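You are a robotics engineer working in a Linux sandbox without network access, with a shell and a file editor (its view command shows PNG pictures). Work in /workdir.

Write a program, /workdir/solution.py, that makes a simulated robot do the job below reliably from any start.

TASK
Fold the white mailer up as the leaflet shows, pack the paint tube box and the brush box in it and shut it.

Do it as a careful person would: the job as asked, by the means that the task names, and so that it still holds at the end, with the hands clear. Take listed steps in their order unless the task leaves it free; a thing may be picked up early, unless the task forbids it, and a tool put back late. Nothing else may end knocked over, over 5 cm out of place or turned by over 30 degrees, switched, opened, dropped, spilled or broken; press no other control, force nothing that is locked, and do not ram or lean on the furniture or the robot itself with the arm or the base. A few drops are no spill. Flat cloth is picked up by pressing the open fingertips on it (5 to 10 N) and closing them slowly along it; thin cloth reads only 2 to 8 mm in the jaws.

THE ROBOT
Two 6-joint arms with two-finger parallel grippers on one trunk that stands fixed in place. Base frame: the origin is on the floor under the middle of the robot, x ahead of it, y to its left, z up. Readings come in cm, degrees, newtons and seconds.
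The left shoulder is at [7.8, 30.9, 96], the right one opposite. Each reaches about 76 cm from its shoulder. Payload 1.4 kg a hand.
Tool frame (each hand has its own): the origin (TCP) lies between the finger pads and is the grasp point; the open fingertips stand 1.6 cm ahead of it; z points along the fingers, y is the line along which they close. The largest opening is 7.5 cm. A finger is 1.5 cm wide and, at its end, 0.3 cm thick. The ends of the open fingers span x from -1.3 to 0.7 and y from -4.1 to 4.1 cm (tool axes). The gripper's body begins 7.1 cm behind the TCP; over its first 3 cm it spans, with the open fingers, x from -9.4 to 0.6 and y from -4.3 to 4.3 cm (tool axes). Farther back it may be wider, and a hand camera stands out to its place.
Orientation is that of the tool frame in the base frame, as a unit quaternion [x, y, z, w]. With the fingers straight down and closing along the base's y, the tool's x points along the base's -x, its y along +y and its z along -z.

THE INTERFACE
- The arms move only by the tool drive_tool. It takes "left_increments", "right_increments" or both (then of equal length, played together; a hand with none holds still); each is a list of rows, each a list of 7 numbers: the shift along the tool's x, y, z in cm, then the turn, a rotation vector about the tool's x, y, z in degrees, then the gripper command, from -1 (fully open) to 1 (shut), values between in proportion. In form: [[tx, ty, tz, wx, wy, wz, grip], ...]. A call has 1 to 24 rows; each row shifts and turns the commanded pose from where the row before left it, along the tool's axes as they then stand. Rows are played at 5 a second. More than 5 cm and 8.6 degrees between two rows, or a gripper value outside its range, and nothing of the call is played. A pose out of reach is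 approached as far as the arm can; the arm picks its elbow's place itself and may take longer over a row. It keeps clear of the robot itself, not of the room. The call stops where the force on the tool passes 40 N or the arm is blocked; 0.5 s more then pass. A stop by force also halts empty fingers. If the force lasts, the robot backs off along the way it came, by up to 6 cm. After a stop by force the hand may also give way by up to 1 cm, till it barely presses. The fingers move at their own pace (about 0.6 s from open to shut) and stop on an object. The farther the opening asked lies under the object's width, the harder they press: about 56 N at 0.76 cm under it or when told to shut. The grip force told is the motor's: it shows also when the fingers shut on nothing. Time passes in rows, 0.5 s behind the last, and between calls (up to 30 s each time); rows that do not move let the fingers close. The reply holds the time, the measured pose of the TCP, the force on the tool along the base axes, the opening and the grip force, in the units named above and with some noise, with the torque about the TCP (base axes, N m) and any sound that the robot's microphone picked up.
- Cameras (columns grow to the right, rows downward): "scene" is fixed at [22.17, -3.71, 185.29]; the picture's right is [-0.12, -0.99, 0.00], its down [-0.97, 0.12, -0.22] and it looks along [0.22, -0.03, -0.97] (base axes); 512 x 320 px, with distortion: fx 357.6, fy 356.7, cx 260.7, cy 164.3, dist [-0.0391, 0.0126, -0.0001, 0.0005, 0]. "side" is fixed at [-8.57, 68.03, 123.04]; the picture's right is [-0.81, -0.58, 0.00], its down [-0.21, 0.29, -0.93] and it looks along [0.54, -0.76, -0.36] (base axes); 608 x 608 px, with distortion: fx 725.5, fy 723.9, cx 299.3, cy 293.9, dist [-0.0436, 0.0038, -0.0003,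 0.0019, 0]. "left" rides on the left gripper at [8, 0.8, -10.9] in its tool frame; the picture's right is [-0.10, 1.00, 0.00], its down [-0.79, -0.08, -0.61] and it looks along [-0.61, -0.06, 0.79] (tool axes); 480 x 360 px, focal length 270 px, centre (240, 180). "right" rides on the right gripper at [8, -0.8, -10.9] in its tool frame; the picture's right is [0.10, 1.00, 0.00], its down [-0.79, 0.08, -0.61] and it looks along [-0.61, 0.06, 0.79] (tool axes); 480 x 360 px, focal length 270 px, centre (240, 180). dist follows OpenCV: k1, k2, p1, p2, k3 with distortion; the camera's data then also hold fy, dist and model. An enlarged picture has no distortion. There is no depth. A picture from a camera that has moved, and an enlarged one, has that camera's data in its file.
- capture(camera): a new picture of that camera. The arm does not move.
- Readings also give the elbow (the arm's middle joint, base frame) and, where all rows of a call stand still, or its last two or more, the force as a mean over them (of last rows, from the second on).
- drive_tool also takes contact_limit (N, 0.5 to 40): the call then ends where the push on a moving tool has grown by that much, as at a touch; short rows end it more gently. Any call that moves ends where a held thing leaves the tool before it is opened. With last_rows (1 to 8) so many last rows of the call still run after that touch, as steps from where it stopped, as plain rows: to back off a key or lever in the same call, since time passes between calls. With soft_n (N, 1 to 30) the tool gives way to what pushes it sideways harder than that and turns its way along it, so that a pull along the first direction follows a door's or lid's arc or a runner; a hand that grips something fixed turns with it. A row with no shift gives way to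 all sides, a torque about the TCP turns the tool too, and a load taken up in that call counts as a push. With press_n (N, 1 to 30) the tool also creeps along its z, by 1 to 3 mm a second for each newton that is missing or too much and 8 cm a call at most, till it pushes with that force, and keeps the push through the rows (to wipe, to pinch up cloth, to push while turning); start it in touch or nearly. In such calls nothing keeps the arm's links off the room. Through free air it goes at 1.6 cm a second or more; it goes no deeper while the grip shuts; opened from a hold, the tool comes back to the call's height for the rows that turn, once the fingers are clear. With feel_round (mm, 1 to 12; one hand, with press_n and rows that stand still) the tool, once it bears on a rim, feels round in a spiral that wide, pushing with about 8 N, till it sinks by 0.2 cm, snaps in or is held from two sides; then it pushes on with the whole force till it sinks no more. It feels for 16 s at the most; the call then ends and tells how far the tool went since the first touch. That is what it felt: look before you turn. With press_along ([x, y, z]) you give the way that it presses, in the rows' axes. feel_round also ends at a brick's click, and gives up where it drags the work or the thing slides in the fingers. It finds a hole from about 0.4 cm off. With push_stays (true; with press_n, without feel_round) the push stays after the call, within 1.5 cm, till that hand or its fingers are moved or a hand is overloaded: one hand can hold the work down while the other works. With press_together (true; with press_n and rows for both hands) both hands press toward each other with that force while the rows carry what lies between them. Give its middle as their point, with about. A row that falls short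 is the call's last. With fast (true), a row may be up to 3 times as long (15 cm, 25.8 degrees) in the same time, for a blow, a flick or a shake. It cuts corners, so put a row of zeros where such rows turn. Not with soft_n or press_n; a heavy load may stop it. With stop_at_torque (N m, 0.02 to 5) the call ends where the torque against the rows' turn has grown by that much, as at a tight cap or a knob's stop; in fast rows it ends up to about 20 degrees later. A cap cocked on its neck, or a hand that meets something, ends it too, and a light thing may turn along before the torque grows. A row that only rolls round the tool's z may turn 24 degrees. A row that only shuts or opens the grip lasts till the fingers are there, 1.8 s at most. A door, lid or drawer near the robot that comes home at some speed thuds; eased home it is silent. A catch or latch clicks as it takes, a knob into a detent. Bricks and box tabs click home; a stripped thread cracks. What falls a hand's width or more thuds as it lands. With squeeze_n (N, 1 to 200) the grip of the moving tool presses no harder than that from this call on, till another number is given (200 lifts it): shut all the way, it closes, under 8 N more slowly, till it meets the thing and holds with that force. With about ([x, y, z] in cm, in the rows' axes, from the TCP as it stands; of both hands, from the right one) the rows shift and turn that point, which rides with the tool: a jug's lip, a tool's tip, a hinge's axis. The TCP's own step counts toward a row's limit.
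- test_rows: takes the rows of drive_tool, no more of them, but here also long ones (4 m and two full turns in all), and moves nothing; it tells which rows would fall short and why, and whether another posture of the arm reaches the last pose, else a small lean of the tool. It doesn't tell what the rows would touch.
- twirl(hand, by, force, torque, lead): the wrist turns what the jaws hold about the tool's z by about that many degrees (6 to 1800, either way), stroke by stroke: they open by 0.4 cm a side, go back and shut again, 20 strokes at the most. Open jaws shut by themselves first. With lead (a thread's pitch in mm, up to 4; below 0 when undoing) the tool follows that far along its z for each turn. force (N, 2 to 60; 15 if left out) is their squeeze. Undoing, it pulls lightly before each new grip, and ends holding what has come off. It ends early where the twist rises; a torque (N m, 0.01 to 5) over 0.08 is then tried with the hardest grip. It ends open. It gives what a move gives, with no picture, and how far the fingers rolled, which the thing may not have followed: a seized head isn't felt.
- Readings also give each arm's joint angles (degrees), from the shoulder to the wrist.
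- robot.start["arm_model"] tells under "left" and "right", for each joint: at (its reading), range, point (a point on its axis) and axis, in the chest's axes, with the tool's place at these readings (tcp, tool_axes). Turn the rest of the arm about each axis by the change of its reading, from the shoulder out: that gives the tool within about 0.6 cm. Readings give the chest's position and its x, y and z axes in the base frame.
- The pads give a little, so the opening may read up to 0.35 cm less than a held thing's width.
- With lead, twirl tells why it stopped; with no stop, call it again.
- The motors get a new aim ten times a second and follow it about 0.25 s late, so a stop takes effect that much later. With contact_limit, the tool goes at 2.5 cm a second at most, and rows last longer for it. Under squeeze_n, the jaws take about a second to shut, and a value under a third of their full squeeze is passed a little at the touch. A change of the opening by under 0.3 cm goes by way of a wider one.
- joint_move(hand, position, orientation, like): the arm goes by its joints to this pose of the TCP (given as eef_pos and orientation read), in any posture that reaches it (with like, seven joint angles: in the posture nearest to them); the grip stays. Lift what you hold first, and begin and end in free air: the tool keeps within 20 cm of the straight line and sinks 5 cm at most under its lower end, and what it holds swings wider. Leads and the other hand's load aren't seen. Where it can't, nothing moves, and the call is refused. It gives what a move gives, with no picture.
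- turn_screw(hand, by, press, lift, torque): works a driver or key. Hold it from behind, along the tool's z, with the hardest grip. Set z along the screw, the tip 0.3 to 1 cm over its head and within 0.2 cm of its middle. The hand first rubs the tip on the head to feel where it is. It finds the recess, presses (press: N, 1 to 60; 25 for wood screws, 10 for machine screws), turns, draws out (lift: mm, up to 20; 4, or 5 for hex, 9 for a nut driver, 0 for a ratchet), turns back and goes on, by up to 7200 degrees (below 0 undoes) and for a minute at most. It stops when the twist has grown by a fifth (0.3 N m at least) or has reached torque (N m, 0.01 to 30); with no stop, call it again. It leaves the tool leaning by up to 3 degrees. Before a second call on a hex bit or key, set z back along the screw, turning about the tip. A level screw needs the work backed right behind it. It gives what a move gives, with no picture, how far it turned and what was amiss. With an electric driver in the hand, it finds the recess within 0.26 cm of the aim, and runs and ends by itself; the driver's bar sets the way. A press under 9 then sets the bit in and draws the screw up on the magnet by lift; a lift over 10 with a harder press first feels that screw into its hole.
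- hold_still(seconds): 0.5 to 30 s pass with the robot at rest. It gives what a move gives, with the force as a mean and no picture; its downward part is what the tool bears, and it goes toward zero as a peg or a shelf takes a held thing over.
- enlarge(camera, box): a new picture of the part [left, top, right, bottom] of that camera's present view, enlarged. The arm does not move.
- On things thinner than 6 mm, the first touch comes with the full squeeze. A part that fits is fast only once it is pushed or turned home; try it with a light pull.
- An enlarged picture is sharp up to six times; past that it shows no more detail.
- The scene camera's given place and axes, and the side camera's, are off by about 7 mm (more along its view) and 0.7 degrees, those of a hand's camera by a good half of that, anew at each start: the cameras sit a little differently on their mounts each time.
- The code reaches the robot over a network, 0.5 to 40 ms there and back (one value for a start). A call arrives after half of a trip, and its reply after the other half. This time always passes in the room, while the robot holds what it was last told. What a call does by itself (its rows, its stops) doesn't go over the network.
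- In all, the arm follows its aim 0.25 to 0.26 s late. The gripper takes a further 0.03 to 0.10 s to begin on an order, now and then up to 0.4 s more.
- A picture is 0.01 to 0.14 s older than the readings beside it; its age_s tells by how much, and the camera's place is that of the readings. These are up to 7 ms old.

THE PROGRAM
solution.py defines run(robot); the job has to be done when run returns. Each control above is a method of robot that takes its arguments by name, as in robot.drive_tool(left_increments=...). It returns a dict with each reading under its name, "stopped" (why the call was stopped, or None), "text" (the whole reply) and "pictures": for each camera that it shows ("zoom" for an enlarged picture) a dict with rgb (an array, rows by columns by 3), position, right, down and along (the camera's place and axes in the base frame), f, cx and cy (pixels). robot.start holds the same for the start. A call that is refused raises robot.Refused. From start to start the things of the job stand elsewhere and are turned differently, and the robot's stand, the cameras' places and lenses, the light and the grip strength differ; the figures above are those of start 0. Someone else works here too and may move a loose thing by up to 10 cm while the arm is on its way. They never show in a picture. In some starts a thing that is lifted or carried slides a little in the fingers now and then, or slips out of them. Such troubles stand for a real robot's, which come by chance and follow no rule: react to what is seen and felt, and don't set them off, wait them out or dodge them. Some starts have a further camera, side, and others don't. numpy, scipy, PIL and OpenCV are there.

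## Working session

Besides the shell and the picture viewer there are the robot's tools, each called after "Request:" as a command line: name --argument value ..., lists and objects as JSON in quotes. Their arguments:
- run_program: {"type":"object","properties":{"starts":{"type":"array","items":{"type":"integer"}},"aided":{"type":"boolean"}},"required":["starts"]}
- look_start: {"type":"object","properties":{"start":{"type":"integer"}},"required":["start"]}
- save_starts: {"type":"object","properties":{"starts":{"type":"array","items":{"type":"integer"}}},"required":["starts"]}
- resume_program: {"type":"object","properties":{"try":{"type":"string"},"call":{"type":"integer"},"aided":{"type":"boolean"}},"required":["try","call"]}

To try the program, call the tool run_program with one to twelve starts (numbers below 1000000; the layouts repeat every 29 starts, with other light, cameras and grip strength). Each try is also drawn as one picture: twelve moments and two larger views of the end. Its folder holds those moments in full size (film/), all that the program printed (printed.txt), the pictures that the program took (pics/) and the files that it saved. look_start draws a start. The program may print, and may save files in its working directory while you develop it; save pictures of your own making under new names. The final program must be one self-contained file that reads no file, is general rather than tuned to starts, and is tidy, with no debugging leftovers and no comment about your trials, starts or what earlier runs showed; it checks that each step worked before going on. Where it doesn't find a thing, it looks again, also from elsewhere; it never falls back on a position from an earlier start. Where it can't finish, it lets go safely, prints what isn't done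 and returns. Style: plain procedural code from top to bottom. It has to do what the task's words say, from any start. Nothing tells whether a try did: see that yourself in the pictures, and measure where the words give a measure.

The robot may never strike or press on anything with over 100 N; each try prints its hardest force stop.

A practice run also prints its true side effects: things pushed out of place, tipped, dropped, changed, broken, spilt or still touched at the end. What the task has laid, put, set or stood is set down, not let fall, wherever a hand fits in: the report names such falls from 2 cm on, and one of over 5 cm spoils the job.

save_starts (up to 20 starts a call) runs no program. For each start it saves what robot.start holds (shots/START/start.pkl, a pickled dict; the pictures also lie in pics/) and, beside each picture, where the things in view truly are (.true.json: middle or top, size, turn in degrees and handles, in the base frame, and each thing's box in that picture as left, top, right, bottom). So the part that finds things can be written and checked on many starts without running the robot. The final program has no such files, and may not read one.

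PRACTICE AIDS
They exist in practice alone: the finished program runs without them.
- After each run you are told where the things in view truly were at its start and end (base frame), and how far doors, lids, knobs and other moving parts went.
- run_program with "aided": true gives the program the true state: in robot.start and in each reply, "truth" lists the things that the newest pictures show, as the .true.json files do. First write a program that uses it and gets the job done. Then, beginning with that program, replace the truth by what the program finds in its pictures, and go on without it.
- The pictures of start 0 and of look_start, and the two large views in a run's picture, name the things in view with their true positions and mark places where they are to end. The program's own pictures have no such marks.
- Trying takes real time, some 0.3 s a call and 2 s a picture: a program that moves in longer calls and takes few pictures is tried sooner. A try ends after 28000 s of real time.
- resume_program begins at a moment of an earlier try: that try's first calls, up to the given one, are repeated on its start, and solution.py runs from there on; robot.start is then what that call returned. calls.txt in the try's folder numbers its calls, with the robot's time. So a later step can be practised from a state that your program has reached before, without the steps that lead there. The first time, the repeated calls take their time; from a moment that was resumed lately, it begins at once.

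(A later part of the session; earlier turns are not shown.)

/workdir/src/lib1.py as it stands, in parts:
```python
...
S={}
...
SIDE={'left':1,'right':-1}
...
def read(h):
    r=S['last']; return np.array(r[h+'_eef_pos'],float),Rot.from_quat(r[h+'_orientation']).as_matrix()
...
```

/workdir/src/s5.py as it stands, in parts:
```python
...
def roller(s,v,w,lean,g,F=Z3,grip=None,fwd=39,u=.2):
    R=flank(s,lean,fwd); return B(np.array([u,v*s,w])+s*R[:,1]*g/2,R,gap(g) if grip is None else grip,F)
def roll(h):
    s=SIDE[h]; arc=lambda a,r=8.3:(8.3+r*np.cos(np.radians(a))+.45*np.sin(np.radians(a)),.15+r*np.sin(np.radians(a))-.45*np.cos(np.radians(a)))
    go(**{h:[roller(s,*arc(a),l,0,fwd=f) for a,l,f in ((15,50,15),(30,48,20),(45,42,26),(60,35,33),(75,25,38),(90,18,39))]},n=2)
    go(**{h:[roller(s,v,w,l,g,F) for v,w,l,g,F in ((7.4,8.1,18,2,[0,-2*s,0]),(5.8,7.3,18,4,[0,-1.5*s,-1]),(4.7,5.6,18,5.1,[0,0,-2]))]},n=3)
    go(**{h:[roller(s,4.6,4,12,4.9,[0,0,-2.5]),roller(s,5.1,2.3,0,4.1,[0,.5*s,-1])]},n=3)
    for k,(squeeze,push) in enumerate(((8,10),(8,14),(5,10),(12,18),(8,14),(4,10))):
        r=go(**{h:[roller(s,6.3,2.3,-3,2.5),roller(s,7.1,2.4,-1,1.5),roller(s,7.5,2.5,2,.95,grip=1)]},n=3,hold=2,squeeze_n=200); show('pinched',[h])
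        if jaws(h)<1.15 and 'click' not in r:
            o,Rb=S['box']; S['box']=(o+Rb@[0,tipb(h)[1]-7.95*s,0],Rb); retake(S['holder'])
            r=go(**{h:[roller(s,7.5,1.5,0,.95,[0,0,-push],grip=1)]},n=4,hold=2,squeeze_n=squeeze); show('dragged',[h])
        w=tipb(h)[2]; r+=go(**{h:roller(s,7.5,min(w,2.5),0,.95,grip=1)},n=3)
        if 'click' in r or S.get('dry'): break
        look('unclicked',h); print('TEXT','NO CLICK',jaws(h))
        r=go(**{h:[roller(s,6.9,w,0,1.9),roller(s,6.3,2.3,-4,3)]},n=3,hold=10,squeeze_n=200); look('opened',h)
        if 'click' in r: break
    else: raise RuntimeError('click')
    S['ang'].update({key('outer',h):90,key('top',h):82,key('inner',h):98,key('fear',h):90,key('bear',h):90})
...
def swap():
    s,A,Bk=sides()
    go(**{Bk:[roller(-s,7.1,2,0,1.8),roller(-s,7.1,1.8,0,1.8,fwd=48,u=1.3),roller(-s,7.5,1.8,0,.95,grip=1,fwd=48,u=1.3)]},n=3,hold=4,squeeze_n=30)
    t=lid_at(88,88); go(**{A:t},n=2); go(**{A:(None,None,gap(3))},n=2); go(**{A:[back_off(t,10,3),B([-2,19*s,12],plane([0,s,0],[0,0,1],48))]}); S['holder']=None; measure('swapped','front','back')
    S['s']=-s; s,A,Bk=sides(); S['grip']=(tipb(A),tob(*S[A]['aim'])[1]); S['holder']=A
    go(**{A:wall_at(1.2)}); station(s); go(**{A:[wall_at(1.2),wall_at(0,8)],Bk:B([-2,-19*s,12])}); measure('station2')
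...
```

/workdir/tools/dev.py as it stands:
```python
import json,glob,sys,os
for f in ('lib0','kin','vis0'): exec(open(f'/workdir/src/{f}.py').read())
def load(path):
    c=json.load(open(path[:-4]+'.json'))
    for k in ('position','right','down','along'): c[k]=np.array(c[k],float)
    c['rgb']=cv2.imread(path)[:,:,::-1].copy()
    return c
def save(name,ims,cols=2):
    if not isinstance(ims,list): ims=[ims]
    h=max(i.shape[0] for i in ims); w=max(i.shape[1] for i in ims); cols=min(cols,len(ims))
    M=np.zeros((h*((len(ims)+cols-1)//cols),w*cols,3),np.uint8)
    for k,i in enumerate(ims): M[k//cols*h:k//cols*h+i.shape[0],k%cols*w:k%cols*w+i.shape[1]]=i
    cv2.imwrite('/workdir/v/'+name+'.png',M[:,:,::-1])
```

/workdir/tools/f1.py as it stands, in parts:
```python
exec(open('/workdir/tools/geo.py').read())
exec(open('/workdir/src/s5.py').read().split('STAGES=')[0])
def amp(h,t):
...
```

```bash
cd /workdir && cat src/aid.py src/dev.py mk.py && cat tools/dry.py && cat src/vis0.py src/kin.py
```

```text
NAMES={'front wall':'front','back wall':'back','lid':'lid','tuck flap':'tuck'}
for _n,_w in (('L','left'),('R','right')):
    NAMES.update({_w+' '+a:b+_n for a,b in (('front ear','fear'),('back ear','bear'),('outer wall','outer'),('wall top','top'),('inner wall','inner'),('lid wing','wing'))})
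def packed(c): return dict(c,rgb=cv2.imencode('.png',c['rgb'])[1])
def gather(cams,centre,rad=17):
    C={};T={}
    for c in cams:
        if c=='scene': S['cam_scene']=S['robot'].start['pictures']['scene'] if 'cam_scene' not in S else S['cam_scene']; C[c]=zoom('scene',centre,rad)
        else: C[c]=shot(c)
        T.update({t['name']:t for t in S['tr']})
    S['tr']=list(T.values()); return C
def dump(tag,C,**k):
    pickle.dump(dict(k,tag=tag,C={n:packed(c) for n,c in C.items()},truth=S['tr'],box=S['box'],ang=dict(S['ang']),hands={h:dict(cal=S[h]['cal'],mount=S[h].get('mount'),q=ik(h,*read(h))[0],gap=S['last'][h+'_finger_gap']) for h in HANDS}),open('d%03d_%s.pkl'%(S['n'],tag),'wb'))
def measure(tag,*free,**ang):
    S['ang'].update(ang)
    if S.get('dry'): return
    C=gather((*HANDS,'scene'),S['box'][0]+S['box'][1]@[3,0,3]); dump(tag,C,free=free); truth(tag); true_box()
    for t in S['tr']:
        if NAMES.get(t['name'][13:]) in free: S['ang'][NAMES[t['name'][13:]]]=t['now']
    if S.get('holder'): retake(S['holder'])
def find_item(h,tag):
    name=ITEMS[h][0]
    if S.get('dry'): t=thing(name); return S['item'].get(h,(np.array(t['centre'][:2]),(t['yaw']+90)%180-90))
    if tag!='first': dump('item_'+tag,gather((h,),None),hand=h,prior=S['item'][h])
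    t=thing(name); S['item'][h]=(np.array(t['centre'][:2]),(t['yaw']+90)%180-90); return S['item'][h]
def start():
    S['tr']=S['robot'].start['truth']; true_box(); S['ang']={}; S['item']={}; C={h:[] for h in HANDS}; o=S['box'][0]; S['home']=o.copy(); S['s']=1 if o[1]>2 else -1
    go(**{h:(np.array([np.clip(now(h)[0][0],26,34),22.*s,97]),ori(0,0,180),-1) for h,s in SIDE.items()},step=4,turn=8)
    for k,(tip,a) in enumerate((([0,11.5,9],(90,15,130)),([0,12,6.5],(70,28,80)),([0,14,7],(90,40,150)))):
        go(**{h:easy(h,(B(np.array(tip)*[1,s,1])[0],ori(-a[0]*s,a[1],a[2]*s),-1)) for h,s in SIDE.items()},step=3.5,turn=8)
        if k==0 and not S.get('dry'): dump('start',gather(('scene',),o+S['box'][1]@[6,0,0],24),scene=packed(S['robot'].start['pictures']['scene']))
        for h in HANDS: C[h].append(shot(h))
    if S.get('dry'): return
    dump('calib',{h+str(k):c for h in HANDS for k,c in enumerate(C[h])})
    for h in HANDS:
        c=C[h][0]; m=mount(dict(c,rgb=np.max([c['rgb'] for c in C[h]],0)),*c['read']); print('mount',h,m); S[h]['mount']=m[0]
        for c in C[h]: calib(c)
import builtins
def log(*a,**k): builtins.print(*a,**k,file=open('log.txt','a'))
def trace(*a): builtins.print(*a,file=open('trace.txt','a'))
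def print(*a,**k):
    log(*a,**k); trace('#',*a)
    if S.get('loud') or any(isinstance(x,str) and x in ('TEXT','MARGIN') for x in a): builtins.print(*a,**k)
def checkpoint(name):
    keep={k:v for k,v in S.items() if k not in ('robot','last','tr') and not k.startswith('cam_')}
    pickle.dump(keep,open('ck_%s.pkl'%name,'wb')); log('== %s at call %d, t=%.0f'%(name,S['n'],S['last']['clock']))
def run(robot):
    begin(robot); todo=STAGES
    if RESUME:
        import base64
        S.update(pickle.loads(base64.b64decode(RESUME[1]))); S['tr']=robot.start.get('truth',[])
        todo=STAGES[[f.__name__ for f in STAGES].index(RESUME[0])+1:]
    for f in todo:
        if f.__name__==LOUD: S['loud']=True
        f(); checkpoint(f.__name__)
        if f.__name__==UNTIL: break
# usage: mk.py STAGEFILE [from=RUN:stage] [until=stage]
import sys,glob,base64,pickle,py_compile
a=dict(x.split('=') for x in sys.argv[2:]); src=''.join(open(f'/workdir/src/{n}.py').read()+'\n' for n in ('lib1','kin','vis0',*sys.argv[1].split(','),'dev'))
res=None
if 'from' in a:
    run,st=a['from'].split(':'); d=sorted(glob.glob(f'/workdir/runs/{run}*'))[0]; raw=open(f'{d}/ck_{st}.pkl','rb').read()
    res=(st,base64.b64encode(raw).decode()); print('resume',d.split('/')[-1],'call',pickle.loads(raw)['n'])
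open('/workdir/solution.py','w').write(src+f'RESUME={res!r}\nUNTIL={a.get("until")!r}\nLOUD={a.get("loud","start")!r}\n'); py_compile.compile('/workdir/solution.py')
# dry run of solution.py against a kinematic stand-in: reach, hand-hand, trunk, table, leaflet, item clearances per call
import sys
exec(open('/workdir/tools/geo.py').read())
LEAF=json.load(open('/workdir/tools/leaf.json')); LEAF['2']=[77,-18,71,24]
def where():
    f=sys._getframe()
    while f and not (f.f_back and f.f_back.f_code.co_name=='run'): f=f.f_back
    return '%s:%d'%(f.f_code.co_name,f.f_lineno-f.f_code.co_firstlineno)
class Fake:
    class Refused(Exception): pass
    def __init__(s,n):
        s.start=pickle.load(open(f'/workdir/shots/{n}/start.pkl','rb')); s.start['truth']=json.load(open(f'/workdir/shots/{n}/pics/000_scene.true.json'))['things']
        s.P={h:[np.array(s.start[h+'_eef_pos']),Rot.from_quat(s.start[h+'_orientation']).as_matrix(),7.5] for h in HANDS}; s.n=0; s.id=n; s.out={}; s.rows=0
    def reply(s):
        r={'stopped':None,'text':'','truth':s.start['truth'],'clock':0}
        for h,(p,R,g) in s.P.items(): r.update({h+'_eef_pos':p,h+'_orientation':Rot.from_matrix(R).as_quat(),h+'_finger_gap':g,h+'_wrist_force':np.zeros(3),h+'_grip_force':0})
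        return r
    def note(s,k,v,lim,*info):
        w=where()
        if v<lim and v<s.out.get((w,k),(99,))[0]: s.out[w,k]=(round(float(v),1),*info)
    def drive_tool(s,**kw):
        s.n+=1; N=max(len(kw.get(h+'_increments',[])) for h in HANDS); s.rows+=N; st=where().split(':')[0]
        for i in range(N):
            for h in HANDS:
                if h+'_increments' in kw:
                    r=np.array(kw[h+'_increments'][i]); p,R,g=s.P[h]; assert np.linalg.norm(r[:3])<=5 and np.linalg.norm(r[3:6])<=8.6,r
                    s.P[h]=[p+R@r[:3],R@rot(r[3:6]),round((1-r[6])*3.75)]
                    q,m=ik(h,*s.P[h][:2]); s.note('reach',m,3,h[0],q.round().astype(int).tolist())
                    if (N-1-i)%2: continue
                    s.note('body',hand_body(h,*s.P[h]),1.5,h[0]); s.note('table',hand_table(h,*s.P[h]),.4,h[0])
                    X=s.P[h][0]+hand_geo(h,s.P[h][2])[0][::3]@s.P[h][1].T; W=seg_of(h,*s.P[h][:2])
                    a,b,c,d=LEAF[str(s.id)]; t=unit([c-a,d-b,0]); n=np.array([t[1],-t[0],0]); n=-n*np.cos(.61)+[0,0,np.sin(.61)]
                    for Y,rad in ((X,0),(W,3.6)):
                        e=Y-[a,b,74]; l=e@t; s.note('leaf',np.hypot(np.maximum(e@n,0),np.maximum(np.maximum(-l,l-43),0)).min()-rad,1.5,h[0],rad)
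                    if st not in ('start','park','pack','tuck','wings','close'):
                        for xy,az in s.G['S']['item'].values(): s.note('item',(np.abs(X-[*xy,76])-[6,.6,2]).max(1).min(),2,h[0])
            if (N-1-i)%2==0 and np.linalg.norm(s.P['left'][0]-s.P['right'][0])<30: s.note('hh',*(lambda d:(d[0],1.5,d[1]))(hand_hand(s.P['left'],s.P['right'])))
        return s.reply()
    def hold_still(s,**k): s.n+=1; return s.reply()
    def capture(s,camera): s.n+=1; return dict(s.reply(),pictures={camera:s.start['pictures'][camera]})
if __name__=='__main__':
  for n in sys.argv[1:] or ['0']:
    G={}; exec(open('/workdir/solution.py').read(),G); G['print']=lambda *a,**k:None; G['KP']=1e9; G['RESUME']=None; G['S']['dry']=0; tb=G['true_box']; G['true_box']=lambda:(tb(),G['S'].update(dry=1)); G['checkpoint']=lambda n:None; G['trace']=lambda *a:None
    F=Fake(int(n)); F.G=G; G['run'](F); print('start',n,G['S']['home'][:2],'rows',F.rows,'calls',F.n)
    for (w,k),v in F.out.items(): print('  ',w,k,*v)
from scipy.optimize import least_squares
def mirror(P): return [(u,-v) for u,v in P[::-1]]
def both(P): return P+mirror(P)
EAR=[(4.75,8.0),(4.75,11.55),(5.15,11.95),(7.5,11.95),(8.95,9.45),(9.02,8.0)]
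PANELS={'floor':(None,None,None,both([(-4.4,8.3),(4.4,8.3)])),
 'front':('floor',(-4.4,0),(0,1),both([(-8.2,0.2),(-8.5,0.8),(-9.27,1.08),(-9.27,8.0),(-4.4,8.0)])),
 'back':('floor',(4.4,0),(0,-1),both([(4.4,8.0),(9.3,8.0)])),
 'lid':('back',(9.3,0),(0,-1),both([(9.3,7.27),(17.8,7.27)])),
 'tuck':('lid',(17.8,0),(0,-1),both([(17.8,6.73),(19.9,6.73),(20.7,6.6),(21.4,6.1),(21.9,5.4),(22.05,4.6)]))}
for _s,_n in ((1,'L'),(-1,'R')):
    _f=(lambda P:P) if _s>0 else mirror
    PANELS['fear'+_n]=('front',(0,8.0*_s),(_s,0),_f([(-u,v) for u,v in EAR[::-1]]))
    PANELS['bear'+_n]=('back',(0,8.0*_s),(_s,0),_f(EAR))
    PANELS['outer'+_n]=('floor',(0,8.3*_s),(_s,0),_f([(-4.4,8.3),(-4.53,9.0),(-4.53,13.25),(4.53,13.25),(4.53,9.0),(4.4,8.3)]))
    PANELS['top'+_n]=('outer'+_n,(0,13.25*_s),(_s,0),_f([(-4.12,13.25),(-4.1,13.9),(4.1,13.9),(4.12,13.25)]))
    PANELS['inner'+_n]=('top'+_n,(0,13.9*_s),(_s,0),_f([(-4.1,13.9),(-3.8,18.55),(-1.1,18.55),(-0.85,18.85),(0.85,18.85),(1.1,18.55),(3.8,18.55),(4.1,13.9)]))
    PANELS['wing'+_n]=('lid',(0,7.27*_s),(_s,0),_f([(9.55,7.27),(9.62,7.75),(9.95,8.5),(10.5,9.25),(11.2,9.95),(12.1,10.6),(13.1,11.2),(15.7,11.2),(17.05,7.27)]))
SLOTS=[[(-1.08,7.88),(-1.08,7.42),(1.08,7.42),(1.08,7.88)]]
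SLOTS.append(mirror(SLOTS[0]))
def place(ang):
    T={'floor':(np.eye(3),np.array([0,0,.15]))}
    for k,(par,pt,ax,_) in PANELS.items():
        if par:
            R,t=T[par]; Q=rot(np.array([*ax,0.])*ang.get(k,0)); c=np.array([*pt,0.])
            T[k]=(R@Q,t+R@(c-Q@c))
    return T
def inside(P,q):
    P=np.array(P); a=P[:,None]; b=np.roll(P,-1,0)[:,None]
    cr=(a[...,1]>q[:,1])!=(b[...,1]>q[:,1])
    x=a[...,0]+(q[:,1]-a[...,1])*(b[...,0]-a[...,0])/np.where(cr,b[...,1]-a[...,1],1)
    return (cr&(q[:,0]<x)).sum(0)%2==1
def samples(step=0.35):
    out={}
    for k,(par,_,_,P) in PANELS.items():
        rows=[]
        for Q in [P]+(SLOTS if par is None else []):
            Q=np.array(Q,float)
            for a,b in zip(Q,np.roll(Q,-1,0)):
                L=np.linalg.norm(b-a); d=(b-a)/L; n=max(1,int(L/step))
                for t in (np.arange(n)+.5)/n:
                    if L>1.2 and min(t,1-t)*L<.2: continue
                    rows.append([*(a+t*(b-a)),-d[1],d[0]])
        rows=np.array(rows); free=np.ones(len(rows),bool)
        for k2 in PANELS:
            if k2!=k and (PANELS[k2][0]==k or par==k2): free&=~inside(PANELS[k2][3],rows[:,:2]+.05*rows[:,2:])
        out[k]=rows[free]
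    return out
EDGES=samples()
def seen_edges(ang,eye,names=None):
    T=place(ang); P=[];N=[];K=[];F=[]
    for k in names or PANELS:
        R,t=T[k]; e=EDGES[k]
        if not len(e): continue
        face=.15*np.sign((R.T@(eye-t))[2])
        f=np.c_[e[:,:2],np.full(len(e),face)]; p=f@R.T+t; ok=np.ones(len(e),bool)
        for k2 in PANELS:
            if k2==k: continue
            R2,t2=T[k2]; a=R2.T@(eye-t2); b=(p-t2)@R2
            for w in (-.14,.14):
                s=(w-a[2])/(b[:,2]-a[2]+1e-9)
                ok&=~((s>0)&(s<.995)&inside(PANELS[k2][3],(a+s[:,None]*(b-a))[:,:2]))
        P.append(p[ok]);N.append(np.c_[e[ok,2:],np.zeros(ok.sum())]@R.T);K+=[k]*ok.sum();F.append(f[ok])
    return np.vstack(P),np.vstack(N),np.array(K),np.vstack(F)
def grab(im,q):
    return cv2.remap(im,(q[...,0]-.5).astype(np.float32),(q[...,1]-.5).astype(np.float32),cv2.INTER_LINEAR,borderMode=cv2.BORDER_CONSTANT,borderValue=np.nan)
def cam_in(c,o,Rb):
    d=dict(c); d['position']=Rb.T@(c['position']-o)
    for k in ('right','down','along'): d[k]=Rb.T@c[k]
    return d
def nudged(c,x,piv):
    Q=rot(x[3:6]); d=dict(c); d['position']=piv+Q@(c['position']-piv)+x[:3]
    for k in ('right','down','along'): d[k]=Q@c[k]
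    return d
def fit_cam(c,ang,piv,names=None,ranges=(30,20,12,8,5,3,3),prior=(1,1,1,4,4,4),x0=None):
    im=c['rgb'].astype(np.float32); g=cv2.GaussianBlur(im[...,0]*.6+im[...,2]*.4,(0,0),.7)
    white=np.percentile(g,97)
    x=np.zeros(6) if x0 is None else np.array(x0,float)
    for r in ranges:
        cc=nudged(c,x,piv); P,N,K,_=seen_edges(ang,cc['position'],names)
        ok=(P-cc['position'])@cc['along']>2; P,N=P[ok],N[ok]
        q=proj(cc,P); t=proj(cc,P+.05*np.cross(N,[0,0,1])+1e-4)-q; n=proj(cc,P+.05*N)-q
        n=np.c_[-t[:,1],t[:,0]]*np.sign(-t[:,1]*n[:,0]+t[:,0]*n[:,1])[:,None]; n/=np.linalg.norm(n,axis=1)[:,None]
        s=np.arange(-r-2,r+2.01,.5); pr=grab(g,q[:,None]+s[None,:,None]*n[:,None])
        d=np.nan_to_num(pr[:,:-4]-pr[:,4:]); d*=np.nan_to_num(pr[:,:-4])>.6*white
        d=np.minimum(d,1e3)*(1-.5*np.abs(s[2:-2])/r)
        j=d.argmax(1).clip(1,d.shape[1]-2); i=np.arange(len(j)); best=d[i,j]
        off=s[2:-2][j]+.25*(d[i,j-1]-d[i,j+1])/(d[i,j-1]+d[i,j+1]-2*best-1e-6)
        ok=(best>.08*white)&(np.abs(off)<r)&(np.nan_to_num(pr[i,np.minimum(j+9,len(s)-1)])>.33*white)|(best>.1*white)&(r<6)&(np.abs(off)<r)&(np.nan_to_num(pr[:,-1])>.3*white)
        P,n,m=P[ok],n[ok],(q+off[:,None]*n)[ok]
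        sc=max(.5,r/6)
        def res(x):
            e=((proj(nudged(c,x,piv),P)-m)*n).sum(1)/sc
            return np.r_[e/np.sqrt(1+np.abs(e))*.5,x/np.array(prior)]
        x=least_squares(res,x,max_nfev=15).x
    e=((proj(nudged(c,x,piv),P)-m)*n).sum(1)
    return x,nudged(c,x,piv),(len(e),float(np.mean(np.abs(e)<1)),float(np.median(np.abs(e)))),m
def draw(c,ang,up=2,pts=None):
    im=cv2.resize(c['rgb'],None,fx=up,fy=up,interpolation=cv2.INTER_CUBIC)
    P=seen_edges(ang,c['position'])[0]; P=P[(P-c['position'])@c['along']>2]
    for q in proj(c,P): cv2.circle(im,(int(q[0]*up),int(q[1]*up)),1,(255,0,0),-1)
    if pts is not None:
        for q in pts: cv2.circle(im,(int(q[0]*up),int(q[1]*up)),1,(0,0,255),-1)
    return im
def apexes(c,p,R):
    g=c['rgb'][...,1].astype(np.float32); out=[]
    for y in (-3.85,3.85):
        q=proj(c,p+R@[.6,y,1.3]); x0,y0=int(q[0])-30,int(q[1])-30
        w=cv2.resize(g[y0:y0+70,x0:x0+60],None,fx=5,fy=5,interpolation=cv2.INTER_CUBIC)
        th=(np.percentile(w[-60:],20)+np.percentile(w[:100],25))/2
        for it in range(3):
            n,lab=cv2.connectedComponents((w<th).astype(np.uint8))
            k=np.bincount(lab[-1],minlength=n); k[0]=0; r,cc=np.nonzero(lab==k.argmax())
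            top=r.min(); col=cc[r<top+8].mean()
            if top<25 or k.max()==0: return None
            th=(np.percentile(w[top-25:top+10,max(0,int(col)-25):int(col)+25],35)+np.median(w[r[r<top+40],cc[r<top+40]]))/2
        out.append([x0+(col+.5)/5,y0+top/5])
    return np.array(out)
APEX=np.array([.6,3.86,1.3])
def mount(c,p,R):
    m=apexes(c,p,R)
    if m is None: return None
    P=p+(APEX*[[1,-1,1],[1,1,1]])@R.T
    s=least_squares(lambda x:(proj(c,P-R@x)-m).ravel(),np.zeros(3))
    return s.x,np.abs(s.fun).max()
LIM=np.array([[-148,173],[-88,118],[2,175],[-88,88],[2,178],[-118,118]],float)
def ik(h,p,R):
    s=1 if h=='left' else -1
    W=np.asarray(p,float)-4.45*R[:,0]-16.62*R[:,2]-[6,30*s,96]
    yaw=np.arctan2(W[1],W[0]); e=np.array([np.cos(yaw),np.sin(yaw),0]); n=np.array([-e[1],e[0],0])
    z=R[:,2]; a=np.arctan2(z@e,z[2])%(2*np.pi); d=np.sin(a)*e+[0,0,np.cos(a)]
    r,hh=(W-7.4*d)@e-2.0,(W-7.4*d)[2]
    L=np.hypot(r,hh); c=(L*L-26.4**2-25.22**2)/(2*26.4*25.22)
    el=np.arccos(np.clip(c,-1,1))
    q2=np.arctan2(r,hh)-np.arctan2(25.22*np.sin(el),26.4+25.22*np.cos(el))
    q4=np.degrees(el)+13.77; q2=np.degrees(q2)
    x0=np.cross(n,d); q7=np.degrees(np.arctan2(R[:,0]@np.cross(z,x0),R[:,0]@x0))
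    q=np.array([-s*np.degrees(yaw),q2,q4,np.degrees(a)-q2-q4,90+s*np.degrees(np.arcsin(z@n)),-s*q7])
    m=min((q-LIM[:,0]).min(),(LIM[:,1]-q).min(),(51.62-L)*10)
    return q,m
def fk(h,q):
    s=1 if h=='left' else -1
    yaw=np.radians(-s*q[0]); e=np.array([np.cos(yaw),np.sin(yaw),0]); n=np.array([-e[1],e[0],0])
    way=lambda a:np.sin(np.radians(a))*e+[0,0,np.cos(np.radians(a))]
    d=way(q[1]+q[2]+q[3]); W=np.array([6,30*s,96])+2*e+26.4*way(q[1])+25.22*way(q[1]+q[2]-13.77)+7.4*d
    b=np.radians(s*(q[4]-90)); z=np.cos(b)*d+np.sin(b)*n
    x=rot(-s*q[5]*z)@np.cross(n,d); R=np.stack([x,np.cross(z,x),z],1)
    return W+4.45*x+16.62*z,R
```

```bash
cd /workdir && python3 - <<'E'
import re
s=open('src/s5.py').read()
s=s.replace("def roll(h):\n    s=SIDE[h];","def roll(h):\n    s=SIDE[h]; tilt=-3 if S['grip'][0][2]>8 else 0;")
s=s.replace("roller(s,6.3,2.3,-3,2.5),roller(s,7.1,2.4,-1,1.5)","roller(s,6.3,2.3,tilt,2.5),roller(s,7.1,2.4,tilt/3,1.5)").replace("roller(s,6.3,2.3,-4,3)","roller(s,6.3,2.3,tilt,3)")
s=s.replace("roller(-s,7.1,2,0,1.8),roller(-s,7.1,1.8,0,1.8,fwd=48,u=1.3),roller(-s,7.5,1.8,0,.95,grip=1,fwd=48,u=1.3)","roller(-s,7.1,2,0,1.8),roller(-s,7.1,1.8,2,1.8,fwd=48,u=1.3),roller(-s,7.5,1.8,3,.95,grip=1,fwd=48,u=1.3)")
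open('src/s5.py','w').write(s)
E
python3 mk.py aid,s5 loud=none && python3 tools/dry.py 0 7
```

```text
start 0 [41.1 -4.9] rows 1366 calls 224
start 7 [28.4  5. ] rows 1426 calls 237
   side2:0 hh 1.2 wrists
```

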